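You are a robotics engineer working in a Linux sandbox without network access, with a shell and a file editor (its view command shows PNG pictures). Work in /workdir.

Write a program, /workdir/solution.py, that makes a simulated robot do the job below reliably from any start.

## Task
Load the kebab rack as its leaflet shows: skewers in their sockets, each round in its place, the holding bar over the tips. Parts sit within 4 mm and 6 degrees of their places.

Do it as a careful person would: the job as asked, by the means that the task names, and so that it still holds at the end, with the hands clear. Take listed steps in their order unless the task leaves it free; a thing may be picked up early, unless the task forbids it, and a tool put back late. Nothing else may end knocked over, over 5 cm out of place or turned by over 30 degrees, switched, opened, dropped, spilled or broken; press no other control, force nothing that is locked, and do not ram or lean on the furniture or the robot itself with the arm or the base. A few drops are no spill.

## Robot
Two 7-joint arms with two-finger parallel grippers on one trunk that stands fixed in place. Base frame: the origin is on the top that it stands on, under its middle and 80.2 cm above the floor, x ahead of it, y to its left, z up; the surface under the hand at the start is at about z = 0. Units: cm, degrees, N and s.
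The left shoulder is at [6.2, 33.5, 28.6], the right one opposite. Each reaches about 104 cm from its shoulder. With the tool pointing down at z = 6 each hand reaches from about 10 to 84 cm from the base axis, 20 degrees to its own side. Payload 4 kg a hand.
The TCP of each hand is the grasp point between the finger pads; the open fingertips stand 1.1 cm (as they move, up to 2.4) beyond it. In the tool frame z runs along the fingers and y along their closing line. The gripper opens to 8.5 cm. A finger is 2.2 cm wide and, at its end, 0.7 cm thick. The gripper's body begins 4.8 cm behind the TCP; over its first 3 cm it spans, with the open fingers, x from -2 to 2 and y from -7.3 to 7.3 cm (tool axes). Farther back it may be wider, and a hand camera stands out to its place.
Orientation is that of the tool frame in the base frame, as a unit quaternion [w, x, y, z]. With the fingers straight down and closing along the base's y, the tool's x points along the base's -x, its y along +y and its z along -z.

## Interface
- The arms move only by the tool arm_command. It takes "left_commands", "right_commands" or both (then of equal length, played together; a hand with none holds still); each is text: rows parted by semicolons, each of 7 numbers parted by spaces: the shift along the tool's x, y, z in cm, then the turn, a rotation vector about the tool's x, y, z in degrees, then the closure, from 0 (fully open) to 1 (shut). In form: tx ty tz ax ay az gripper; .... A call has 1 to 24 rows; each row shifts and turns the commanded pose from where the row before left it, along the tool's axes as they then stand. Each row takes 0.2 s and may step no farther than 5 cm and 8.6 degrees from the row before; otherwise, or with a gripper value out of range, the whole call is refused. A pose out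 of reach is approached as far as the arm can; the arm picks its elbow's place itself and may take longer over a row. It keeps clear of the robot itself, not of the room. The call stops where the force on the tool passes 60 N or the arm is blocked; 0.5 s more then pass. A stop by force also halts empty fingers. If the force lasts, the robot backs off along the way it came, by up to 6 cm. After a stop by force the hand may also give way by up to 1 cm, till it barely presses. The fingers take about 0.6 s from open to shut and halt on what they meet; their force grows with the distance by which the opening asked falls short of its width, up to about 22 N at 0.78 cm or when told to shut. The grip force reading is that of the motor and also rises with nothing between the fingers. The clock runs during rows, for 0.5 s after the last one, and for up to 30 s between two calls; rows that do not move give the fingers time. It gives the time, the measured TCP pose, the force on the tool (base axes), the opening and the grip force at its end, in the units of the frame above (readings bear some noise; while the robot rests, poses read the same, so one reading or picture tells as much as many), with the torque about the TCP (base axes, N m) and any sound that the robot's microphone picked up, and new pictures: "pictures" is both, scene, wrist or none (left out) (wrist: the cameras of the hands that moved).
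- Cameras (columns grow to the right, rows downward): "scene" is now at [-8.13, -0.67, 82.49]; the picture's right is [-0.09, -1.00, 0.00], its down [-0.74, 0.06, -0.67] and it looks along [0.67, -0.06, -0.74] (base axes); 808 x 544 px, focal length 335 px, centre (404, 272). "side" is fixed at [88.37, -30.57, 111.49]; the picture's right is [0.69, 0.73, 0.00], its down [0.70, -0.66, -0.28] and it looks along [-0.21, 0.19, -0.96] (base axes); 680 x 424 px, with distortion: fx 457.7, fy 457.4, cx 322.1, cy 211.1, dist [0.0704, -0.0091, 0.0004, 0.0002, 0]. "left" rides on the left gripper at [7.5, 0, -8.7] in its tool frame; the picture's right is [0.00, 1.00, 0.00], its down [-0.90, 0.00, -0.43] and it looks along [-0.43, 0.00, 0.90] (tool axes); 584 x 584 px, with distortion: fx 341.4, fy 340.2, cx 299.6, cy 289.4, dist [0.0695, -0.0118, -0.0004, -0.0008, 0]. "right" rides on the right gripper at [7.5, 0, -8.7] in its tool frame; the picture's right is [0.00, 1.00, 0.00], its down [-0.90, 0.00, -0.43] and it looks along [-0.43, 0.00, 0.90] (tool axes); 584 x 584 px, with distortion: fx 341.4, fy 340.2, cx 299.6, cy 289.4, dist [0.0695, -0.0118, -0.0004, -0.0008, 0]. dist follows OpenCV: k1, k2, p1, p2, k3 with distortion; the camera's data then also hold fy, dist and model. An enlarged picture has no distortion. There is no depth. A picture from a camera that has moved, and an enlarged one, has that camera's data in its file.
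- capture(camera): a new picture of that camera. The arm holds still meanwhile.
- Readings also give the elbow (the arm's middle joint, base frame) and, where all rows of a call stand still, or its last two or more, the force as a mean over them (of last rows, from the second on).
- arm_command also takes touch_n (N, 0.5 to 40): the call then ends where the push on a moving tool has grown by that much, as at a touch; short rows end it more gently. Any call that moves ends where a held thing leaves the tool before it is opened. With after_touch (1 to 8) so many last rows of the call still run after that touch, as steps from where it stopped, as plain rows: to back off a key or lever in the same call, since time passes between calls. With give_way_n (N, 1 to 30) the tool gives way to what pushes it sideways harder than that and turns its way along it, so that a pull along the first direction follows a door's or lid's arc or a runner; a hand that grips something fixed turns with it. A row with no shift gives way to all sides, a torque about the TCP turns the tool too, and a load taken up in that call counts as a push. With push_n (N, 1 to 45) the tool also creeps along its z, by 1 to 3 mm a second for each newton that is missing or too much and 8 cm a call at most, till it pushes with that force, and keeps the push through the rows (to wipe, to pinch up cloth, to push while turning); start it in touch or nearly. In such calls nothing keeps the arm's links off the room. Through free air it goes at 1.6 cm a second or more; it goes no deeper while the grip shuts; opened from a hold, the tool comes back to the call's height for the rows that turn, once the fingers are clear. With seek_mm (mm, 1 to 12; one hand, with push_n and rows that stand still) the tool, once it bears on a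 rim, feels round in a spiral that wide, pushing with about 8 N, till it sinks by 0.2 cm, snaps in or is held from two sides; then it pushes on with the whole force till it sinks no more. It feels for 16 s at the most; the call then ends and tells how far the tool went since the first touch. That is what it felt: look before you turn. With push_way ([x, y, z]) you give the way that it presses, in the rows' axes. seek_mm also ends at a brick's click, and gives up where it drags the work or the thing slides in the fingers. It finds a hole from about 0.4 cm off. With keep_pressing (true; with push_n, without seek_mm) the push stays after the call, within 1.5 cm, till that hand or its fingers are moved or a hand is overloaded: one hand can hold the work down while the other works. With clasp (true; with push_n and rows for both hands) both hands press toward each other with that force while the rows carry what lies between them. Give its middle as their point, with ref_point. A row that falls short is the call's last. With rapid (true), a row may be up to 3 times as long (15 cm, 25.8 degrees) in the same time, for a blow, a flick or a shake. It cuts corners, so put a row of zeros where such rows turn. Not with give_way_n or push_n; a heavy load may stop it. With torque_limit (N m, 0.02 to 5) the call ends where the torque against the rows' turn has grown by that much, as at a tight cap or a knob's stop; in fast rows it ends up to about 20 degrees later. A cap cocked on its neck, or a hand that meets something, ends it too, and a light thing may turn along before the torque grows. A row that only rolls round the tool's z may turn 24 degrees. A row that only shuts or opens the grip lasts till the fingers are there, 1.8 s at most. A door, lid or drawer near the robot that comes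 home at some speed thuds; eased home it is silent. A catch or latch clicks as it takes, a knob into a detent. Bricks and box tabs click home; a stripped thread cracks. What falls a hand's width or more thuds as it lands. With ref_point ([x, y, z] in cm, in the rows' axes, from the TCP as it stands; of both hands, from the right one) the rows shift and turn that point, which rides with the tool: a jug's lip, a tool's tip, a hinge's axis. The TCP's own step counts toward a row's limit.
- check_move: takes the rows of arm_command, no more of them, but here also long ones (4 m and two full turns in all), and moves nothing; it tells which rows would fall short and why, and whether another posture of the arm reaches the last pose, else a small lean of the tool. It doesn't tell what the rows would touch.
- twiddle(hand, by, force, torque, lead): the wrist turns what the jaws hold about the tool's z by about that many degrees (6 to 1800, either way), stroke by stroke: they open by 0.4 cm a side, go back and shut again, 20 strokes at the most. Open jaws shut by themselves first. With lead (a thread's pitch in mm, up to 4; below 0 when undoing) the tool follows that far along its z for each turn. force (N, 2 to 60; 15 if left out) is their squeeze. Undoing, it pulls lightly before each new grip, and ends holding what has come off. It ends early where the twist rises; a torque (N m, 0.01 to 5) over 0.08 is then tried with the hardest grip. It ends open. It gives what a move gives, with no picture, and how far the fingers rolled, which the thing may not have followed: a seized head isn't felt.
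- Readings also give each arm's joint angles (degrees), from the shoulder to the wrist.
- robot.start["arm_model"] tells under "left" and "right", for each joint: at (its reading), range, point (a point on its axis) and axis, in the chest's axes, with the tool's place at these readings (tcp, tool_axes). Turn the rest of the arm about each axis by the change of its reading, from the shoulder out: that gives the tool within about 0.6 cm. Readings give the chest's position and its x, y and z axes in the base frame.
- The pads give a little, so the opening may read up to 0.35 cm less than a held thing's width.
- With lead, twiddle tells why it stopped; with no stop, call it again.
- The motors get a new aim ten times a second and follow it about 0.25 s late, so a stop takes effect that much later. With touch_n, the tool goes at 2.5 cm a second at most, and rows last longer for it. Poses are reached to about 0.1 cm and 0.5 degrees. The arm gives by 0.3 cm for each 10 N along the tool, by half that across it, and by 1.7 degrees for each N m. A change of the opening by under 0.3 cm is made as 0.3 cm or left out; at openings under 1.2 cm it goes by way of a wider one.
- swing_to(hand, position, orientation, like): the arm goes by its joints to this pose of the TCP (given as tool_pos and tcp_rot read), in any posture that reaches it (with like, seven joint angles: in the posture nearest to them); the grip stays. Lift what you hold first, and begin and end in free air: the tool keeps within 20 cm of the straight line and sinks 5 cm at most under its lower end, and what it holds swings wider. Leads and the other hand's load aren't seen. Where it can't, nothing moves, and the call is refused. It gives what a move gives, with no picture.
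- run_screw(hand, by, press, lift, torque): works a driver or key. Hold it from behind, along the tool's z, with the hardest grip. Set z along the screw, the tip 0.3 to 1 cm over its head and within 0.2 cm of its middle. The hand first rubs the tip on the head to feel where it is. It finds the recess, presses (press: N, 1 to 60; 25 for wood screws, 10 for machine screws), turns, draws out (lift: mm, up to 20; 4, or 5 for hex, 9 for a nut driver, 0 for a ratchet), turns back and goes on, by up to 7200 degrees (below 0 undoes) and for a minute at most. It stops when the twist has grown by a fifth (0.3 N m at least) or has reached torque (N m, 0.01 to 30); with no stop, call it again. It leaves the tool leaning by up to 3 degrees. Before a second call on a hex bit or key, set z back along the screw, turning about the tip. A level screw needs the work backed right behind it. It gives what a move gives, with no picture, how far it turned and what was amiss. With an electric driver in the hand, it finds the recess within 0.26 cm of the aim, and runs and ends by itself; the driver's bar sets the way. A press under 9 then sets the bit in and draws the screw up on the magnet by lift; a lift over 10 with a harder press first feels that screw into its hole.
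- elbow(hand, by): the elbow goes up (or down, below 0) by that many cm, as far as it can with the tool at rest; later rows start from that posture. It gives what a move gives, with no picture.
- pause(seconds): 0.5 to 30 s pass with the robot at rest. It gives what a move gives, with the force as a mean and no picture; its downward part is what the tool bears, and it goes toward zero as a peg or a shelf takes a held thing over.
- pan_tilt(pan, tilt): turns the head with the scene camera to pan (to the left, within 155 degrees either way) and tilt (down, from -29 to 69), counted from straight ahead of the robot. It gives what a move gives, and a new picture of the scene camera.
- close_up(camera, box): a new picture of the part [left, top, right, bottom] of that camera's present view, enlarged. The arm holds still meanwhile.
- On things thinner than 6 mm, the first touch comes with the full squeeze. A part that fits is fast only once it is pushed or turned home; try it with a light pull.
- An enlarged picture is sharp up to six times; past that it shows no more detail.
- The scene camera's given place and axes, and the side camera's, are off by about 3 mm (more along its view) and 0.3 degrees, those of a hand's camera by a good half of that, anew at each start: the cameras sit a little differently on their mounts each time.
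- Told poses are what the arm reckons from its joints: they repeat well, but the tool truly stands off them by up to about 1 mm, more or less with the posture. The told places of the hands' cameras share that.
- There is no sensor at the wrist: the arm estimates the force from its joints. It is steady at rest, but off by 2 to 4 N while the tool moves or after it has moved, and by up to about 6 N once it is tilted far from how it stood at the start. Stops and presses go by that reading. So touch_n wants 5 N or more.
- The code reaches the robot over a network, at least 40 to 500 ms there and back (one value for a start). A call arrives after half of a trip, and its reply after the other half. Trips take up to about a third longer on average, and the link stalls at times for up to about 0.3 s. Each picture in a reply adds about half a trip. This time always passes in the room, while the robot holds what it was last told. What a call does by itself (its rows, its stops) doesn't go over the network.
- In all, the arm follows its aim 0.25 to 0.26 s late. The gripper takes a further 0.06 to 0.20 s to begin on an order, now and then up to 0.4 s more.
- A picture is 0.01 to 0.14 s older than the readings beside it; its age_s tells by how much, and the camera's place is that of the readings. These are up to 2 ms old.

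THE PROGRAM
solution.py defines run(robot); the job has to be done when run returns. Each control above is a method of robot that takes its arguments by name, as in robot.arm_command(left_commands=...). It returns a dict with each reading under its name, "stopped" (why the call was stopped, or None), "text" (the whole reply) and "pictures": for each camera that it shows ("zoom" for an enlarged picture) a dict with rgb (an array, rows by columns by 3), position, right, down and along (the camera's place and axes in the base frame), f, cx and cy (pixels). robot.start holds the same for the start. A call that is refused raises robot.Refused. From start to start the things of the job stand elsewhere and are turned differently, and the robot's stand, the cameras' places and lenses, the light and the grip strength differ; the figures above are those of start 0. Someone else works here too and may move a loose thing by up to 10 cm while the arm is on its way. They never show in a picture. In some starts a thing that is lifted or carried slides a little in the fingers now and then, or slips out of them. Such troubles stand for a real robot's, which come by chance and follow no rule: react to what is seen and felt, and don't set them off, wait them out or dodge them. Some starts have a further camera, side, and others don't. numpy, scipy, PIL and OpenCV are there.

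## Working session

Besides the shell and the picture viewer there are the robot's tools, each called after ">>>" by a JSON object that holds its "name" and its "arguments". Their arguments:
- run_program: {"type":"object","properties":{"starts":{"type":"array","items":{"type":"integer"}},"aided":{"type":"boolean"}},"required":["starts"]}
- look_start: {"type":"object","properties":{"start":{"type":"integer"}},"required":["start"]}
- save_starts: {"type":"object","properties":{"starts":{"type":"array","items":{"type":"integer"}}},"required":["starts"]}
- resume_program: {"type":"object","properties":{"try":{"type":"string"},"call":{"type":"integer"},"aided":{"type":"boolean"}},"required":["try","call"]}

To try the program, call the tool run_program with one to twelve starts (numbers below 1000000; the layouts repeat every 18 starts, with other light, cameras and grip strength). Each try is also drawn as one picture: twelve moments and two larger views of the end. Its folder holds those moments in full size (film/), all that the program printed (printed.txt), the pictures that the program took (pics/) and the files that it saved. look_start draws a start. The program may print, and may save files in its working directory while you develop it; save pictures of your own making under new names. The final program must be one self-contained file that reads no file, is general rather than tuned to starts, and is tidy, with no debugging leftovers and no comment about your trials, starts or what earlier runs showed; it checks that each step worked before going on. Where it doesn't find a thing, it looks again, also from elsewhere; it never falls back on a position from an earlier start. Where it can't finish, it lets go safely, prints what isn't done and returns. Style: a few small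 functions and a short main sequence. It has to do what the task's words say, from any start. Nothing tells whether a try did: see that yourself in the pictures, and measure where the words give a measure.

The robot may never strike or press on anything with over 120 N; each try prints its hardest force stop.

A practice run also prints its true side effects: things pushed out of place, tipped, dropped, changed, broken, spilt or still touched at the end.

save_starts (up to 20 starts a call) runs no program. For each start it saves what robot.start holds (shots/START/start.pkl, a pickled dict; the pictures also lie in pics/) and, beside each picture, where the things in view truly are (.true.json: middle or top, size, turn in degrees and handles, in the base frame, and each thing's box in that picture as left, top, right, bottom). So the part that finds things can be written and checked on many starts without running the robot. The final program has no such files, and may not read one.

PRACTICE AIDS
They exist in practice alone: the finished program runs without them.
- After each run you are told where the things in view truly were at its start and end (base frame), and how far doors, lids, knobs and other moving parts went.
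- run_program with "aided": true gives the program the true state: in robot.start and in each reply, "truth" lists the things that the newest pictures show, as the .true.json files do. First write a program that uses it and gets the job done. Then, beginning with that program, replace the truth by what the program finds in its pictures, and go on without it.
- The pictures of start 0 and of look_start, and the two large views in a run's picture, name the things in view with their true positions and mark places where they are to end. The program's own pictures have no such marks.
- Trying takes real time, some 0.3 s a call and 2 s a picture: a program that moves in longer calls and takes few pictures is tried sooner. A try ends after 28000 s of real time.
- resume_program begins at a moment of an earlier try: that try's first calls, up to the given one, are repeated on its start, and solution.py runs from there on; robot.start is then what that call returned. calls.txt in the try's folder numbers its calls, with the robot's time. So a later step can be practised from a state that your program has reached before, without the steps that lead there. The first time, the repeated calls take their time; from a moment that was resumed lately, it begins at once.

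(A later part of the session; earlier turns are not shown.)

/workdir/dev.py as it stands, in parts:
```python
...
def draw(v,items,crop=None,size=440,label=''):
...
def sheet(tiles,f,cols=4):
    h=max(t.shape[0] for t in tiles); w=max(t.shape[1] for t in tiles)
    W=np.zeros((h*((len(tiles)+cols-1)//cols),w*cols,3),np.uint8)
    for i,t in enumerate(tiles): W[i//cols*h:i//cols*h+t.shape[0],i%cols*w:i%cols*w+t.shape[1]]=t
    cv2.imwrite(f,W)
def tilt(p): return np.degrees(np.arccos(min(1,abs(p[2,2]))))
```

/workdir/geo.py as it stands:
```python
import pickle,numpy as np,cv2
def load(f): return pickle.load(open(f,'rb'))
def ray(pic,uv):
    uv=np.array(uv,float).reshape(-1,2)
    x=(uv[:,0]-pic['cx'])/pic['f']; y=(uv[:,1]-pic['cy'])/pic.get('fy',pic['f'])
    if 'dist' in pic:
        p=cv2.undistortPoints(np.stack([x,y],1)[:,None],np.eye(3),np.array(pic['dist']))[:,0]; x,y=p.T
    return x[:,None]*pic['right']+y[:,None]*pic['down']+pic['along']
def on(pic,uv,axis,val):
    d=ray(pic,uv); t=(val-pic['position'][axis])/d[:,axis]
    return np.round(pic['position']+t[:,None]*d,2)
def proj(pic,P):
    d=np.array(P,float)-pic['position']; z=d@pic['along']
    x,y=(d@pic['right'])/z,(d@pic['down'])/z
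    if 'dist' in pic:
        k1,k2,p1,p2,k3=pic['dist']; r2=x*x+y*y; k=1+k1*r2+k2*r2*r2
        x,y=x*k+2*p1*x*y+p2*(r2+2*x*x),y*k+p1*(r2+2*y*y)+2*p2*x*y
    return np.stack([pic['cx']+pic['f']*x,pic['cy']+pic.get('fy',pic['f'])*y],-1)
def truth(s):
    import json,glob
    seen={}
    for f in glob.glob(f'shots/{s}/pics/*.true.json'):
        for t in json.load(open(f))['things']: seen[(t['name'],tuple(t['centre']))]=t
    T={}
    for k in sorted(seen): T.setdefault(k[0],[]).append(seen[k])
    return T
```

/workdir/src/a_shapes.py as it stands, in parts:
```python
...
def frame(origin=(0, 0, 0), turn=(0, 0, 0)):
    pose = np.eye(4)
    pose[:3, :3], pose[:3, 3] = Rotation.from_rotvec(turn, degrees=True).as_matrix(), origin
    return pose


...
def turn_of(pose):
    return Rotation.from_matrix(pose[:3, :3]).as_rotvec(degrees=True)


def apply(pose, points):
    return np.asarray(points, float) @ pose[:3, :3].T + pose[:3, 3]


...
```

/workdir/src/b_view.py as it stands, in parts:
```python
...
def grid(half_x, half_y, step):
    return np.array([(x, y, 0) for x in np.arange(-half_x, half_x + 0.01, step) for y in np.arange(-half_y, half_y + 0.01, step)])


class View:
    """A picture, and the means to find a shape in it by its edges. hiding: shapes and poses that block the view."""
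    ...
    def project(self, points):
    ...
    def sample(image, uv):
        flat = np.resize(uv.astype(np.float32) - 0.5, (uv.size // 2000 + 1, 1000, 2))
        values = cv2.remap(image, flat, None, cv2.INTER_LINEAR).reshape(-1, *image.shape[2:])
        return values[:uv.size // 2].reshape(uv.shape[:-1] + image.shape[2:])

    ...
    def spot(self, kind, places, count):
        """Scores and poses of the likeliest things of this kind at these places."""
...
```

>>> {"name": "run_program", "arguments": {"starts": [0,1,2,5,6,8,9,11,12,13,16,17], "aided": true}}

```text
start 0: the program ran to its end; ended at 17 s after 6 calls; force stops 0; side effects: none; picture: runs/012_start0/film.png
truly, at the start (base frame, cm): steel skewer middle [67.5, 16.0, 7.8], turned 90.0 degrees; steel skewer middle [67.5, 23.0, 7.8], turned 90.0 degrees; steel skewer middle [67.5, 30.0, 7.8], turned 90.0 degrees; corn round middle [75.7, -26.5, 2.2], turned -61.0 degrees; onion round middle [43.0, -30.4, 2.2], turned 38.0 degrees; zucchini round middle [73.3, -52.9, 1.9], turned -155.0 degrees; sausage round middle [59.2, -29.6, 2.2], turned 109.0 degrees; corn round middle [46.6, -21.4, 2.2], turned -177.0 degrees; sausage round middle [46.9, -10.1, 2.2], turned 56.0 degrees; zucchini round middle [48.3, -41.8, 2.2], turned 82.0 degrees; sausage round middle [64.3, -45.6, 2.2], turned 89.0 degrees; onion round middle [74.6, -15.5, 2.2], turned -74.0 degrees; holding bar middle [52.5, 23.0, 2.6], turned 90.0 degrees; kebab leaflet middle [27.0, -11.6, 13.3], turned 93.0 degrees; kebab rack middle [58.5, -7.0, 7.6], turned 90.0 degrees; blue prep board middle [59.0, -7.0, 1.7], turned 90.0 degrees
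truly, at the end (base frame, cm): steel skewer middle [67.5, 16.0, 7.8], turned 90.0 degrees; steel skewer middle [67.5, 23.0, 7.8], turned 90.0 degrees; steel skewer middle [67.5, 30.0, 7.8], turned 90.0 degrees; corn round middle [75.7, -26.5, 2.2], turned -61.0 degrees; onion round middle [43.0, -30.4, 2.2], turned 38.0 degrees; zucchini round middle [73.3, -52.9, 1.9], turned -155.0 degrees; sausage round middle [59.2, -29.6, 2.2], turned 109.0 degrees; corn round middle [46.6, -21.4, 2.2], turned -177.0 degrees; sausage round middle [46.9, -10.1, 2.2], turned 56.0 degrees; zucchini round middle [48.3, -41.8, 2.2], turned 82.0 degrees; sausage round middle [64.3, -45.6, 2.2], turned 89.0 degrees; onion round middle [74.6, -15.5, 2.2], turned -74.0 degrees; holding bar middle [52.5, 23.0, 2.6], turned 90.0 degrees; tea towel middle [25.2, -47.9, 2.3], its own corners [[35.9, -48.9, 0.3], [29.6, -38.6, 0.4], [29.6, -45.0, 6.1], [12.4, -63.4, 0.8]], 23% lying open
left [-15.6, 6.7, 6.3, 85.8, -0.6, 87.5, 52.0] None
right [-16.7, 6.7, 5.1, 85.9, -0.5, 87.5, 51.7] None
[181. 216. 634. 390.] (544, 808, 3) 596.5 398.7 217.7

start 1: the program ran to its end; ended at 14 s after 6 calls; force stops 0; side effects: none; picture: runs/012_start1/film.png
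truly, at the start (base frame, cm): steel skewer middle [62.5, 21.0, 7.8], turned 90.0 degrees; steel skewer middle [62.5, 28.0, 7.8], turned 90.0 degrees; steel skewer middle [62.5, 35.0, 7.8], turned 90.0 degrees; corn round middle [56.0, -22.8, 2.2], turned 61.0 degrees; onion round middle [65.3, -30.5, 2.2], turned -109.0 degrees; zucchini round middle [37.7, -26.3, 2.2], turned 26.0 degrees; sausage round middle [64.3, -45.0, 2.2], turned -1.0 degrees; corn round middle [42.4, -18.4, 2.2], turned 78.0 degrees; sausage round middle [43.6, -10.9, 2.2], turned -6.0 degrees; zucchini round middle [65.5, -10.4, 2.2], turned -178.0 degrees; sausage round middle [56.4, -47.9, 1.9], turned 106.0 degrees; onion round middle [70.6, -38.4, 2.2], turned -15.0 degrees; holding bar middle [47.5, 28.0, 2.6], turned 90.0 degrees; kebab rack middle [53.5, -2.0, 7.6], turned 90.0 degrees; blue prep board middle [54.0, -2.0, 1.7], turned 90.0 degrees; kebab leaflet middle [19.9, 0.8, 13.3], turned 100.0 degrees
truly, at the end (base frame, cm): steel skewer middle [62.5, 21.0, 7.8], turned 90.0 degrees; steel skewer middle [62.5, 28.0, 7.8], turned 90.0 degrees; steel skewer middle [62.5, 35.0, 7.8], turned 90.0 degrees; corn round middle [56.0, -22.8, 2.2], turned 61.0 degrees; onion round middle [65.3, -30.5, 2.2], turned -109.0 degrees; zucchini round middle [37.7, -26.3, 2.2], turned 26.0 degrees; sausage round middle [64.3, -45.0, 2.2], turned -1.0 degrees; corn round middle [42.4, -18.4, 2.2], turned 78.0 degrees; sausage round middle [43.6, -10.9, 2.2], turned -6.0 degrees; zucchini round middle [65.5, -10.4, 2.2], turned -178.0 degrees; sausage round middle [56.4, -47.9, 1.9], turned 106.0 degrees; onion round middle [70.6, -38.4, 2.2], turned -15.0 degrees; holding bar middle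 [47.5, 28.0, 2.6], turned 90.0 degrees; tea towel middle [20.2, -42.9, 2.3], its own corners [[30.9, -43.9, 0.3], [24.6, -33.6, 0.4], [24.6, -40.0, 6.1], [7.4, -58.4, 0.8]], 23% lying open
left [-22.8, 7.0, -1.7, 85.6, 0.1, 87.7, 51.1] None
right [-19.4, 6.7, 1.9, 85.9, -0.2, 87.3, 51.1] None
[167. 159. 583. 346.] (544, 808, 3) 588.7 462.3 311.8

start 2: the program ran to its end; ended at 15 s after 6 calls; force stops 0; side effects: none; picture: runs/012_start2/film.png
truly, at the start (base frame, cm): steel skewer middle [62.5, 21.0, 7.8], turned 90.0 degrees; steel skewer middle [62.5, 28.0, 7.8], turned 90.0 degrees; steel skewer middle [62.5, 35.0, 7.8], turned 90.0 degrees; corn round middle [39.8, -35.2, 2.2], turned 53.0 degrees; onion round middle [66.6, -27.6, 2.2], turned 135.0 degrees; zucchini round middle [50.4, -34.2, 2.2], turned -72.0 degrees; sausage round middle [63.0, -43.6, 2.2], turned -143.0 degrees; corn round middle [41.6, 4.3, 2.2], turned -4.0 degrees; sausage round middle [38.6, -18.5, 2.2], turned 127.0 degrees; zucchini round middle [66.0, 5.1, 2.2], turned 149.0 degrees; sausage round middle [68.1, -19.9, 2.2], turned 34.0 degrees; onion round middle [56.2, -48.0, 1.9], turned 74.0 degrees; holding bar middle [47.5, 28.0, 2.6], turned 90.0 degrees; kebab rack middle [53.5, -2.0, 7.6], turned 90.0 degrees; blue prep board middle [54.0, -2.0, 1.7], turned 90.0 degrees; kebab leaflet middle [20.5, 3.2, 13.3], turned 91.0 degrees
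truly, at the end (base frame, cm): steel skewer middle [62.5, 21.0, 7.8], turned 90.0 degrees; steel skewer middle [62.5, 28.0, 7.8], turned 90.0 degrees; steel skewer middle [62.5, 35.0, 7.8], turned 90.0 degrees; corn round middle [39.8, -35.2, 2.2], turned 53.0 degrees; onion round middle [66.6, -27.6, 2.2], turned 135.0 degrees; zucchini round middle [50.4, -34.2, 2.2], turned -72.0 degrees; sausage round middle [63.0, -43.6, 2.2], turned -143.0 degrees; corn round middle [41.6, 4.3, 2.2], turned -4.0 degrees; sausage round middle [38.6, -18.5, 2.2], turned 127.0 degrees; zucchini round middle [66.0, 5.1, 2.2], turned 149.0 degrees; sausage round middle [68.1, -19.9, 2.2], turned 34.0 degrees; onion round middle [56.2, -48.0, 1.9], turned 74.0 degrees; holding bar middle [47.5, 28.0, 2.6], turned 90.0 degrees; tea towel middle [20.2, -42.9, 2.3], its own corners [[30.9, -43.9, 0.3], [24.6, -33.6, 0.4], [24.6, -40.0, 6.1], [7.4, -58.4, 0.8]], 23% lying open
left [-22.0, 7.0, -1.1, 85.6, 0.2, 87.6, 51.1] None
right [-18.5, 6.8, 3.0, 85.8, -0.2, 87.4, 51.5] None
[142. 196. 641. 388.] (544, 808, 3) 578.1 425.0 240.5

start 5: the program ran to its end; ended at 14 s after 6 calls; force stops 0; side effects: none; picture: runs/012_start5/film.png
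truly, at the start (base frame, cm): steel skewer middle [67.5, 36.0, 7.8], turned 90.0 degrees; steel skewer middle [67.5, 43.0, 7.8], turned 90.0 degrees; steel skewer middle [67.5, 50.0, 7.8], turned 90.0 degrees; corn round middle [43.1, -26.4, 2.2], turned -114.0 degrees; onion round middle [66.7, -31.7, 2.2], turned 161.0 degrees; zucchini round middle [48.0, 3.1, 2.2], turned -169.0 degrees; sausage round middle [62.1, -6.9, 2.2], turned -31.0 degrees; corn round middle [44.8, 15.4, 2.2], turned 159.0 degrees; sausage round middle [75.7, -1.0, 2.2], turned 140.0 degrees; zucchini round middle [75.3, -14.7, 2.2], turned -86.0 degrees; sausage round middle [43.4, -19.3, 2.2], turned -4.0 degrees; onion round middle [70.3, 15.0, 2.2], turned -135.0 degrees; holding bar middle [52.5, 43.0, 2.6], turned 90.0 degrees; kebab leaflet middle [27.9, 8.7, 13.3], turned 90.0 degrees; tea towel middle [25.2, -27.9, 2.3], its own corners [[35.9, -28.9, 0.3], [29.6, -18.6, 0.4], [29.6, -25.0, 6.1], [12.4, -43.4, 0.8]], 23% lying open; kebab rack middle [58.5, 13.0, 7.6], turned 90.0 degrees
truly, at the end (base frame, cm): steel skewer middle [67.5, 36.0, 7.8], turned 90.0 degrees; steel skewer middle [67.5, 43.0, 7.8], turned 90.0 degrees; steel skewer middle [67.5, 50.0, 7.8], turned 90.0 degrees; corn round middle [43.1, -26.4, 2.2], turned -114.0 degrees; onion round middle [66.7, -31.7, 2.2], turned 161.0 degrees; zucchini round middle [48.0, 3.1, 2.2], turned -169.0 degrees; sausage round middle [62.1, -6.9, 2.2], turned -31.0 degrees; corn round middle [44.8, 15.4, 2.2], turned 159.0 degrees; sausage round middle [75.7, -1.0, 2.2], turned 140.0 degrees; zucchini round middle [75.3, -14.7, 2.2], turned -86.0 degrees; sausage round middle [43.4, -19.3, 2.2], turned -4.0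 degrees; onion round middle [70.3, 15.0, 2.2], turned -135.0 degrees; holding bar middle [52.5, 43.0, 2.6], turned 90.0 degrees; tea towel middle [25.2, -27.9, 2.3], its own corners [[35.9, -28.9, 0.3], [29.6, -18.6, 0.4], [29.6, -25.0, 6.1], [12.4, -43.4, 0.8]], 23% lying open
left [-18.9, 6.8, 2.7, 85.7, -0.3, 87.6, 51.6] None
right [-22.6, 7.0, -1.7, 85.5, 0.1, 87.6, 51.0] None
[172. 186. 684. 443.] (544, 808, 3) 615.2 366.1 205.7

start 6: the program ran to its end; ended at 15 s after 6 calls; force stops 0; side effects: none; picture: runs/012_start6/film.png
truly, at the start (base frame, cm): steel skewer middle [67.5, 36.0, 7.8], turned 90.0 degrees; steel skewer middle [67.5, 43.0, 7.8], turned 90.0 degrees; steel skewer middle [67.5, 50.0, 7.8], turned 90.0 degrees; corn round middle [58.1, -32.8, 2.0], turned -4.0 degrees; onion round middle [69.0, 19.3, 2.2], turned -145.0 degrees; zucchini round middle [68.6, -15.1, 2.2], turned 177.0 degrees; sausage round middle [58.4, -11.1, 2.2], turned -20.0 degrees; corn round middle [73.3, 9.9, 2.2], turned -67.0 degrees; sausage round middle [60.2, -20.7, 2.2], turned 87.0 degrees; zucchini round middle [44.0, -19.1, 2.2], turned -89.0 degrees; sausage round middle [71.4, -0.3, 2.2], turned 51.0 degrees; onion round middle [47.7, -7.1, 2.2], turned -119.0 degrees; holding bar middle [52.5, 43.0, 2.6], turned 90.0 degrees; kebab leaflet middle [28.3, 12.3, 13.3], turned 93.0 degrees; kebab rack middle [58.5, 13.0, 7.6], turned 90.0 degrees; blue prep board middle [59.0, 13.0, 1.7], turned 90.0 degrees
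truly, at the end (base frame, cm): steel skewer middle [67.5, 36.0, 7.8], turned 90.0 degrees; steel skewer middle [67.5, 43.0, 7.8], turned 90.0 degrees; steel skewer middle [67.5, 50.0, 7.8], turned 90.0 degrees; corn round middle [58.1, -32.8, 2.0], turned -4.0 degrees; onion round middle [69.0, 19.3, 2.2], turned -145.0 degrees; zucchini round middle [68.6, -15.1, 2.2], turned 177.0 degrees; sausage round middle [58.4, -11.1, 2.2], turned -20.0 degrees; corn round middle [73.3, 9.9, 2.2], turned -67.0 degrees; sausage round middle [60.2, -20.7, 2.2], turned 87.0 degrees; zucchini round middle [44.0, -19.1, 2.2], turned -89.0 degrees; sausage round middle [71.4, -0.3, 2.2], turned 51.0 degrees; onion round middle [47.7, -7.1, 2.2], turned -119.0 degrees; holding bar middle [52.5, 43.0, 2.6], turned 90.0 degrees; tea towel middle [25.2, -27.9, 2.3], its own corners [[35.9, -28.9, 0.3], [29.6, -18.6, 0.4], [29.6, -25.0, 6.1], [12.4, -43.4, 0.8]], 23% lying open
left [-21.7, 7.0, -0.9, 85.5, 0.4, 87.6, 50.7] None
right [-14.5, 6.6, 8.1, 86.0, -1.2, 87.4, 52.7] None
[150. 197. 617. 387.] (544, 808, 3) 608.9 440.4 238.2

start 8: the program ran to its end; ended at 16 s after 6 calls; force stops 0; side effects: none; picture: runs/012_start8/film.png
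truly, at the start (base frame, cm): steel skewer middle [67.5, 36.0, 7.8], turned 90.0 degrees; steel skewer middle [67.5, 43.0, 7.8], turned 90.0 degrees; steel skewer middle [67.5, 50.0, 7.8], turned 90.0 degrees; corn round middle [67.6, -19.6, 2.2], turned 91.0 degrees; onion round middle [73.5, 4.0, 2.2], turned -118.0 degrees; zucchini round middle [44.6, -18.6, 2.2], turned -172.0 degrees; sausage round middle [72.7, -29.2, 2.2], turned 10.0 degrees; corn round middle [75.4, -16.8, 2.2], turned 135.0 degrees; sausage round middle [44.2, 1.3, 2.2], turned -37.0 degrees; zucchini round middle [65.1, -10.4, 2.2], turned 92.0 degrees; sausage round middle [69.5, -4.3, 2.2], turned 169.0 degrees; onion round middle [62.1, -31.1, 2.2], turned 55.0 degrees; holding bar middle [52.5, 43.0, 2.6], turned 90.0 degrees; kebab leaflet middle [26.2, 24.6, 13.3], turned 97.0 degrees; kebab rack middle [58.5, 13.0, 7.6], turned 90.0 degrees; blue prep board middle [59.0, 13.0, 1.7], turned 90.0 degrees
truly, at the end (base frame, cm): steel skewer middle [67.5, 36.0, 7.8], turned 90.0 degrees; steel skewer middle [67.5, 43.0, 7.8], turned 90.0 degrees; steel skewer middle [67.5, 50.0, 7.8], turned 90.0 degrees; corn round middle [67.6, -19.6, 2.2], turned 91.0 degrees; onion round middle [73.5, 4.0, 2.2], turned -118.0 degrees; zucchini round middle [44.6, -18.6, 2.2], turned -172.0 degrees; sausage round middle [72.7, -29.2, 2.2], turned 10.0 degrees; corn round middle [75.4, -16.8, 2.2], turned 135.0 degrees; sausage round middle [44.2, 1.3, 2.2], turned -37.0 degrees; zucchini round middle [65.1, -10.4, 2.2], turned 92.0 degrees; sausage round middle [69.5, -4.3, 2.2], turned 169.0 degrees; onion round middle [62.1, -31.1, 2.2], turned 55.0 degrees; holding bar middle [52.5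, 43.0, 2.6], turned 90.0 degrees; kebab leaflet middle [26.2, 24.6, 13.3], turned 97.0 degrees; tea towel middle [25.2, -27.9, 2.3], its own corners [[35.9, -28.9, 0.3], [29.6, -18.6, 0.4], [29.6, -25.0, 6.1], [12.4, -43.4, 0.8]], 23% lying open
left [-21.8, 6.7, -0.7, 85.7, 0.0, 87.4, 51.0] None
right [-19.4, 6.9, 2.1, 85.7, -0.2, 87.6, 51.6] None
[241. 200. 638. 418.] (544, 808, 3) 618.1 332.9 197.9

start 9: the program ran to its end; ended at 17 s after 6 calls; force stops 0; side effects: none; picture: runs/012_start9/film.png
truly, at the start (base frame, cm): steel skewer middle [62.5, 21.0, 7.8], turned 90.0 degrees; steel skewer middle [62.5, 28.0, 7.8], turned 90.0 degrees; steel skewer middle [62.5, 35.0, 7.8], turned 90.0 degrees; corn round middle [66.9, -16.0, 2.2], turned 33.0 degrees; onion round middle [38.3, -35.9, 2.2], turned 170.0 degrees; zucchini round middle [55.1, -31.5, 2.2], turned 84.0 degrees; sausage round middle [41.4, -29.2, 2.2], turned 2.0 degrees; corn round middle [61.2, -24.6, 2.2], turned 165.0 degrees; sausage round middle [46.1, -40.4, 2.2], turned -124.0 degrees; zucchini round middle [39.6, -15.4, 2.2], turned 73.0 degrees; sausage round middle [68.4, -25.0, 2.2], turned -127.0 degrees; onion round middle [51.4, -48.2, 1.8], turned -20.0 degrees; holding bar middle [47.5, 28.0, 2.6], turned 90.0 degrees; kebab leaflet middle [23.1, -0.1, 13.3], turned 88.0 degrees; kebab rack middle [53.5, -2.0, 7.6], turned 90.0 degrees; blue prep board middle [54.0, -2.0, 1.7], turned 90.0 degrees
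truly, at the end (base frame, cm): steel skewer middle [62.5, 21.0, 7.8], turned 90.0 degrees; steel skewer middle [62.5, 28.0, 7.8], turned 90.0 degrees; steel skewer middle [62.5, 35.0, 7.8], turned 90.0 degrees; corn round middle [66.9, -16.0, 2.2], turned 33.0 degrees; onion round middle [38.3, -35.9, 2.2], turned 170.0 degrees; zucchini round middle [55.1, -31.5, 2.2], turned 84.0 degrees; sausage round middle [41.4, -29.2, 2.2], turned 2.0 degrees; corn round middle [61.2, -24.6, 2.2], turned 165.0 degrees; sausage round middle [46.1, -40.4, 2.2], turned -124.0 degrees; zucchini round middle [39.6, -15.4, 2.2], turned 73.0 degrees; sausage round middle [68.4, -25.0, 2.2], turned -127.0 degrees; onion round middle [51.4, -48.2, 1.8], turned -20.0 degrees; holding bar middle [47.5, 28.0, 2.6], turned 90.0 degrees; tea towel middle [20.2, -42.9, 2.3], its own corners [[30.9, -43.9, 0.3], [24.6, -33.6, 0.4], [24.6, -40.0, 6.1], [7.4, -58.4, 0.8]], 23% lying open
left [-20.4, 6.8, 0.8, 85.8, 0.0, 87.4, 51.3] None
right [-21.0, 7.0, 0.1, 85.6, 0.1, 87.7, 51.0] None
[135. 191. 697. 381.] (544, 808, 3) 578.3 387.5 253.3

start 11: the program ran to its end; ended at 14 s after 6 calls; force stops 0; side effects: none; picture: runs/012_start11/film.png
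truly, at the start (base frame, cm): steel skewer middle [67.5, 16.0, 7.8], turned 90.0 degrees; steel skewer middle [67.5, 23.0, 7.8], turned 90.0 degrees; steel skewer middle [67.5, 30.0, 7.8], turned 90.0 degrees; corn round middle [71.9, -16.9, 2.2], turned 38.0 degrees; onion round middle [62.1, -42.1, 2.2], turned -92.0 degrees; zucchini round middle [46.1, -20.1, 2.2], turned -95.0 degrees; sausage round middle [43.5, -30.5, 2.2], turned 146.0 degrees; corn round middle [69.3, -7.1, 2.2], turned -73.0 degrees; sausage round middle [49.7, -28.6, 2.2], turned 126.0 degrees; zucchini round middle [45.3, -8.2, 2.2], turned -163.0 degrees; sausage round middle [72.0, -36.1, 2.2], turned 179.0 degrees; onion round middle [63.1, -35.3, 2.2], turned 178.0 degrees; holding bar middle [52.5, 23.0, 2.6], turned 90.0 degrees; kebab leaflet middle [23.4, -3.7, 13.3], turned 105.0 degrees; kebab rack middle [58.5, -7.0, 7.6], turned 90.0 degrees; blue prep board middle [59.0, -7.0, 1.7], turned 90.0 degrees
truly, at the end (base frame, cm): steel skewer middle [67.5, 16.0, 7.8], turned 90.0 degrees; steel skewer middle [67.5, 23.0, 7.8], turned 90.0 degrees; steel skewer middle [67.5, 30.0, 7.8], turned 90.0 degrees; corn round middle [71.9, -16.9, 2.2], turned 38.0 degrees; onion round middle [62.1, -42.1, 2.2], turned -92.0 degrees; zucchini round middle [46.1, -20.1, 2.2], turned -95.0 degrees; sausage round middle [43.5, -30.5, 2.2], turned 146.0 degrees; corn round middle [69.3, -7.1, 2.2], turned -73.0 degrees; sausage round middle [49.7, -28.6, 2.2], turned 126.0 degrees; zucchini round middle [45.3, -8.2, 2.2], turned -163.0 degrees; sausage round middle [72.0, -36.1, 2.2], turned 179.0 degrees; onion round middle [63.1, -35.3, 2.2], turned 178.0 degrees; holding bar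 middle [52.5, 23.0, 2.6], turned 90.0 degrees; tea towel middle [25.2, -47.9, 2.3], its own corners [[35.9, -48.9, 0.3], [29.6, -38.6, 0.4], [29.6, -45.0, 6.1], [12.4, -63.4, 0.8]], 23% lying open
left [-22.4, 6.8, -1.4, 85.7, 0.1, 87.4, 51.1] None
right [-21.9, 6.9, -0.9, 85.7, 0.3, 87.5, 50.8] None
[230. 250. 752. 475.] (544, 808, 3) 557.4 270.9 133.5

start 12: the program ran to its end; ended at 16 s after 6 calls; force stops 0; side effects: none; picture: runs/012_start12/film.png
truly, at the start (base frame, cm): steel skewer middle [62.5, 21.0, 7.8], turned 90.0 degrees; steel skewer middle [62.5, 28.0, 7.8], turned 90.0 degrees; steel skewer middle [62.5, 35.0, 7.8], turned 90.0 degrees; corn round middle [67.4, -30.4, 2.2], turned -37.0 degrees; onion round middle [46.2, -22.7, 2.2], turned 66.0 degrees; zucchini round middle [53.3, -36.1, 2.2], turned 140.0 degrees; sausage round middle [71.1, -17.2, 2.2], turned -171.0 degrees; corn round middle [65.3, -45.9, 2.2], turned -92.0 degrees; sausage round middle [52.4, -47.7, 2.0], turned 112.0 degrees; zucchini round middle [44.0, -14.1, 2.2], turned -1.0 degrees; sausage round middle [60.4, -39.9, 2.2], turned -150.0 degrees; onion round middle [67.9, -10.2, 2.2], turned 94.0 degrees; holding bar middle [47.5, 28.0, 2.6], turned 90.0 degrees; kebab leaflet middle [22.9, -5.1, 13.3], turned 90.0 degrees; kebab rack middle [53.5, -2.0, 7.6], turned 90.0 degrees; blue prep board middle [54.0, -2.0, 1.7], turned 90.0 degrees
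truly, at the end (base frame, cm): steel skewer middle [62.5, 21.0, 7.8], turned 90.0 degrees; steel skewer middle [62.5, 28.0, 7.8], turned 90.0 degrees; steel skewer middle [62.5, 35.0, 7.8], turned 90.0 degrees; corn round middle [67.4, -30.4, 2.2], turned -37.0 degrees; onion round middle [46.2, -22.7, 2.2], turned 66.0 degrees; zucchini round middle [53.3, -36.1, 2.2], turned 140.0 degrees; sausage round middle [71.1, -17.2, 2.2], turned -171.0 degrees; corn round middle [65.3, -45.9, 2.2], turned -92.0 degrees; sausage round middle [52.4, -47.7, 2.0], turned 112.0 degrees; zucchini round middle [44.0, -14.1, 2.2], turned -1.0 degrees; sausage round middle [60.4, -39.9, 2.2], turned -150.0 degrees; onion round middle [67.9, -10.2, 2.2], turned 94.0 degrees; holding bar middle [47.5, 28.0, 2.6], turned 90.0 degrees; tea towel middle [20.2, -42.9, 2.3], its own corners [[30.9, -43.9, 0.3], [24.6, -33.6, 0.4], [24.6, -40.0, 6.1], [7.4, -58.4, 0.8]], 23% lying open
left [-22.1, 7.0, -1.0, 85.5, 0.0, 87.7, 51.0] None
right [-20.9, 6.9, 0.5, 85.7, -0.2, 87.6, 51.5] None
[ 99. 192. 687. 412.] (544, 808, 3) 576.6 419.1 231.5

start 13: the program ran to its end; ended at 16 s after 6 calls; force stops 0; side effects: none; picture: runs/012_start13/film.png
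truly, at the start (base frame, cm): steel skewer middle [43.5, 30.7, 7.8], turned 135.0 degrees; steel skewer middle [38.5, 35.7, 7.8], turned 135.0 degrees; steel skewer middle [33.6, 40.7, 7.8], turned 135.0 degrees; corn round middle [63.9, 16.3, 2.2], turned 118.0 degrees; onion round middle [88.2, -8.9, 2.2], turned 133.0 degrees; zucchini round middle [81.0, -26.3, 2.2], turned 80.0 degrees; sausage round middle [89.3, -19.2, 2.2], turned 117.0 degrees; corn round middle [51.3, -7.4, 2.2], turned 42.0 degrees; sausage round middle [56.1, -10.6, 2.2], turned -47.0 degrees; zucchini round middle [70.0, -2.4, 2.2], turned 166.0 degrees; sausage round middle [61.4, -20.6, 2.2], turned -62.0 degrees; onion round middle [69.0, 9.2, 2.2], turned -20.0 degrees; holding bar middle [27.9, 25.1, 2.6], turned 135.0 degrees; kebab leaflet middle [29.3, -17.7, 13.3], turned 148.0 degrees; kebab rack middle [53.4, 8.1, 7.6], turned 135.0 degrees; blue prep board middle [53.7, 8.5, 1.7], turned 135.0 degrees
truly, at the end (base frame, cm): steel skewer middle [43.5, 30.7, 7.8], turned 135.0 degrees; steel skewer middle [38.5, 35.7, 7.8], turned 135.0 degrees; steel skewer middle [33.6, 40.7, 7.8], turned 135.0 degrees; corn round middle [63.9, 16.3, 2.2], turned 118.0 degrees; onion round middle [88.2, -8.9, 2.2], turned 133.0 degrees; zucchini round middle [81.0, -26.3, 2.2], turned 80.0 degrees; sausage round middle [89.3, -19.2, 2.2], turned 117.0 degrees; corn round middle [51.3, -7.4, 2.2], turned 42.0 degrees; sausage round middle [56.1, -10.6, 2.2], turned -47.0 degrees; zucchini round middle [70.0, -2.4, 2.2], turned 166.0 degrees; sausage round middle [61.4, -20.6, 2.2], turned -62.0 degrees; onion round middle [69.0, 9.2, 2.2], turned -20.0 degrees; holding bar middle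 [27.9, 25.1, 2.6], turned 135.0 degrees; tea towel middle [58.7, -44.3, 2.3], its own corners [[67.0, -37.5, 0.3], [55.3, -34.6, 0.4], [59.8, -39.2, 6.1], [60.7, -64.4, 0.8]], 23% lying open; kebab leaflet middle [29.3, -17.7, 13.3], turned 148.0 degrees
left [-22.2, 6.9, -1.3, 85.7, 0.2, 87.4, 50.9] None
right [-20.6, 7.0, 0.8, 85.7, -0.2, 87.6, 51.2] None
[145. 117. 634. 510.] (544, 808, 3) 542.7 424.8 214.6

start 16: the program ran to its end; ended at 14 s after 6 calls; force stops 0; side effects: none; picture: runs/012_start16/film.png
truly, at the start (base frame, cm): steel skewer middle [62.5, 21.0, 7.8], turned 90.0 degrees; steel skewer middle [62.5, 28.0, 7.8], turned 90.0 degrees; steel skewer middle [62.5, 35.0, 7.8], turned 90.0 degrees; corn round middle [41.6, -44.5, 2.2], turned 140.0 degrees; onion round middle [52.9, -24.5, 2.2], turned -94.0 degrees; zucchini round middle [37.5, -18.0, 2.2], turned 87.0 degrees; sausage round middle [61.2, -24.1, 2.2], turned 17.0 degrees; corn round middle [38.3, 1.2, 2.2], turned -55.0 degrees; sausage round middle [37.9, -10.6, 2.2], turned 33.0 degrees; zucchini round middle [40.4, -31.2, 2.2], turned -50.0 degrees; sausage round middle [64.3, -34.2, 2.2], turned 174.0 degrees; onion round middle [67.6, -47.9, 1.9], turned 139.0 degrees; holding bar middle [47.5, 28.0, 2.6], turned 90.0 degrees; kebab rack middle [53.5, -2.0, 7.6], turned 90.0 degrees; blue prep board middle [54.0, -2.0, 1.7], turned 90.0 degrees; kebab leaflet middle [19.4, -3.3, 13.3], turned 90.0 degrees
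truly, at the end (base frame, cm): steel skewer middle [62.5, 21.0, 7.8], turned 90.0 degrees; steel skewer middle [62.5, 28.0, 7.8], turned 90.0 degrees; steel skewer middle [62.5, 35.0, 7.8], turned 90.0 degrees; corn round middle [41.6, -44.5, 2.2], turned 140.0 degrees; onion round middle [52.9, -24.5, 2.2], turned -94.0 degrees; zucchini round middle [37.5, -18.0, 2.2], turned 87.0 degrees; sausage round middle [61.2, -24.1, 2.2], turned 17.0 degrees; corn round middle [38.3, 1.2, 2.2], turned -55.0 degrees; sausage round middle [37.9, -10.6, 2.2], turned 33.0 degrees; zucchini round middle [40.4, -31.2, 2.2], turned -50.0 degrees; sausage round middle [64.3, -34.2, 2.2], turned 174.0 degrees; onion round middle [67.6, -47.9, 1.9], turned 139.0 degrees; holding bar middle [47.5, 28.0, 2.6], turned 90.0 degrees; tea towel middle [20.2, -42.9, 2.3], its own corners [[30.9, -43.9, 0.3], [24.6, -33.6, 0.4], [24.6, -40.0, 6.1], [7.4, -58.4, 0.8]], 23% lying open
left [-15.8, 6.8, 6.1, 85.8, -0.6, 87.6, 52.0] None
right [-21.1, 6.8, 0.0, 85.7, 0.0, 87.5, 51.0] None
[130. 186. 650. 387.] (544, 808, 3) 580.8 426.6 251.0

start 17: the program ran to its end; ended at 14 s after 6 calls; force stops 0; side effects: none; picture: runs/012_start17/film.png
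truly, at the start (base frame, cm): steel skewer middle [67.5, 16.0, 7.8], turned 90.0 degrees; steel skewer middle [67.5, 23.0, 7.8], turned 90.0 degrees; steel skewer middle [67.5, 30.0, 7.8], turned 90.0 degrees; corn round middle [42.7, -15.3, 2.2], turned -25.0 degrees; onion round middle [59.8, -37.8, 2.2], turned 21.0 degrees; zucchini round middle [59.9, -28.4, 2.2], turned -6.0 degrees; sausage round middle [68.1, -27.7, 2.2], turned 13.0 degrees; corn round middle [72.4, -35.2, 2.2], turned -91.0 degrees; sausage round middle [69.0, -15.1, 2.2], turned -47.0 degrees; zucchini round middle [53.0, -26.8, 2.2], turned 125.0 degrees; sausage round middle [45.1, -31.7, 2.2], turned -12.0 degrees; onion round middle [44.0, -24.4, 2.2], turned 178.0 degrees; holding bar middle [52.5, 23.0, 2.6], turned 90.0 degrees; kebab leaflet middle [26.0, -3.1, 13.3], turned 92.0 degrees; kebab rack middle [58.5, -7.0, 7.6], turned 90.0 degrees; blue prep board middle [59.0, -7.0, 1.7], turned 90.0 degrees
truly, at the end (base frame, cm): steel skewer middle [67.5, 16.0, 7.8], turned 90.0 degrees; steel skewer middle [67.5, 23.0, 7.8], turned 90.0 degrees; steel skewer middle [67.5, 30.0, 7.8], turned 90.0 degrees; corn round middle [42.7, -15.3, 2.2], turned -25.0 degrees; onion round middle [59.8, -37.8, 2.2], turned 21.0 degrees; zucchini round middle [59.9, -28.4, 2.2], turned -6.0 degrees; sausage round middle [68.1, -27.7, 2.2], turned 13.0 degrees; corn round middle [72.4, -35.2, 2.2], turned -91.0 degrees; sausage round middle [69.0, -15.1, 2.2], turned -47.0 degrees; zucchini round middle [53.0, -26.8, 2.2], turned 125.0 degrees; sausage round middle [45.1, -31.7, 2.2], turned -12.0 degrees; onion round middle [44.0, -24.4, 2.2], turned 178.0 degrees; holding bar middle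 [52.5, 23.0, 2.6], turned 90.0 degrees; tea towel middle [25.2, -47.9, 2.3], its own corners [[35.9, -48.9, 0.3], [29.6, -38.6, 0.4], [29.6, -45.0, 6.1], [12.4, -63.4, 0.8]], 23% lying open
left [-19.4, 6.8, 1.7, 85.9, 0.0, 87.4, 51.2] None
right [-19.3, 6.9, 2.2, 85.7, -0.4, 87.6, 51.5] None
[177. 205. 688. 377.] (544, 808, 3) 596.7 360.5 242.7
```

```bash
cd /workdir && cat > t4.py <<'EOF'
from dev import *
import geo,sys
def find_board(view):
    places=grid(60,90,0.5)+[65,0,BOARD_Z]
    blue=np.uint8(view.sample(view.masks['board'],view.project(places)).reshape(241,-1)>0.5)
    blue=cv2.morphologyEx(blue,cv2.MORPH_OPEN,np.ones((5,5)))
    n,lab,st,_=cv2.connectedComponentsWithStats(blue)
    k=1+st[1:,4].argmax()
    (x,y),(a,b),ang=cv2.minAreaRect(np.float32(places[lab.ravel()==k,:2]))
    return frame((x,y,0),ang*UP),a/2,b/2
tiles=[]
for s in map(int,sys.argv[1:]):
    full,zoom=pickle.load(open(f'runs/012_start{s}/scan.pkl','rb'))
    for o in(full,zoom): o['rgb']=cv2.imdecode(o['rgb'],1)
    T=geo.truth(s); TT=[t for v in T.values() for t in v]
    board,a,b=find_board(View(full)); print('start',s,'board',board[:2,3],round(a*2,1),round(b*2,1),turn_of(board)[2].round(1))
    v=View(zoom); items=[]
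    for kind,n in (('rack',1),('bar',1),('skewer',3),('corn',2),('onion',2),('zucchini',2),('sausage',3)):
        t0=time.time()
        places=apply(board,grid(a+8,b+8,0.5))
        out=v.spot(kind,places,n)
        txt=''
        for sc,p in out:
            t=min([t for t in TT if kind in t['name']],key=lambda t:np.linalg.norm(np.array(t['centre'][:2])-p[:2,3]))
            e=np.linalg.norm(np.array(t['centre'][:2])-p[:2,3])
            txt+=f" | {sc:.2f} " + (f"e{e:.1f} t{tilt(p):.0f}/{t['tilt']}" if e<2.5 else f"FALSE {p[:3,3].round()} t{tilt(p):.0f}")
            if sc>0.25: items.append((SHAPES[kind],p))
        print(f'  {kind} {time.time()-t0:.1f}s',txt)
    tiles.append(draw(v,items,crop=np.array([0,80,808,400]),size=1616))
sheet(tiles[:2],'v/a.png',1)
EOF
python t4.py 0 13 12
```

```text
start 0 board [65.75  7.25] 60.5 20.5 90.0
  rack 6.7s  | 0.31 e0.7 t0/0 | 0.09 FALSE [82. 32. -0.] t0 | 0.07 FALSE [83. 36. -0.] t0
  bar 4.3s  | 0.64 e0.6 t1/0 | 0.33 e2.0 t2/0 | 0.22 FALSE [77.  4.  3.] t3
  skewer 4.8s  | 0.40 e0.6 t1/0 | 0.23 FALSE [52.  9.  2.] t84 | 0.20 FALSE [80. 38.  4.] t2 | 0.20 FALSE [ 75. -28.   2.] t82 | 0.16 FALSE [82. 32.  4.] t4
  corn 1.0s  | 0.61 e0.6 t0/0 | 0.61 e0.6 t0/0 | 0.49 e0.8 t0/0 | 0.36 FALSE [ 73. -27.   3.] t89
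  onion 0.5s  | 0.70 e0.6 t0/0 | 0.24 FALSE [ 72. -15.   2.] t43
  zucchini 0.0s 
  sausage 1.0s  | 0.76 e0.6 t0/0 | 0.67 e0.7 t0/0 | 0.53 FALSE [74. 43.  2.] t43 | 0.41 FALSE [74. 40.  2.] t43 | 0.32 FALSE [60. 40.  2.] t47
start 13 board [42.75 29.25] 21.9 45.3 45.0
  rack 5.5s  | 0.31 e0.3 t0/0 | 0.05 FALSE [51. 15. -0.] t0 | 0.04 FALSE [19. 35.  0.] t0
  bar 3.0s  | 0.53 e0.5 t1/0 | 0.29 FALSE [23. 29.  3.] t2 | 0.26 e2.0 t2/0
  skewer 3.3s  | 0.37 e0.4 t1/0 | 0.26 FALSE [16. 40.  2.] t83 | 0.24 FALSE [18. 38.  2.] t84 | 0.19 FALSE [16. 36.  3.] t84 | 0.16 FALSE [13. 37.  2.] t82
  corn 0.9s  | 0.67 e0.4 t0/0 | 0.66 e0.5 t0/0 | 0.51 e0.2 t7/0 | 0.32 e2.0 t88/0
  onion 0.5s  | 0.69 e0.4 t0/0 | 0.22 FALSE [66.  9.  2.] t20
  zucchini 0.0s 
  sausage 1.0s  | 0.60 FALSE [13. 34.  3.] t90 | 0.59 FALSE [13. 34.  3.] t90 | 0.56 FALSE [18. 41.  2.] t87 | 0.56 FALSE [19. 42.  3.] t87 | 0.44 FALSE [16. 37.  3.] t86
start 12 board [57.   23.75] 18.5 10.0 90.0
  rack 4.9s  | 0.07 FALSE [66. 36.  0.] t0 | 0.05 FALSE [70. 30. -0.] t0 | 0.03 FALSE [47. 37. -0.] t0
  bar 2.4s  | 0.66 e0.8 t1/0 | 0.30 FALSE [48. 24.  3.] t1 | 0.27 FALSE [48. 32.  3.] t1
  skewer 3.2s  | 0.34 e1.0 t1/0 | 0.34 e1.0 t1/0 | 0.27 FALSE [52. 12.  2.] t83 | 0.25 FALSE [60. 11.  3.] t84 | 0.13 FALSE [48. 41.  2.] t80
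  corn 0.0s 
  onion 0.0s 
  zucchini 0.0s 
  sausage 0.0s 
```

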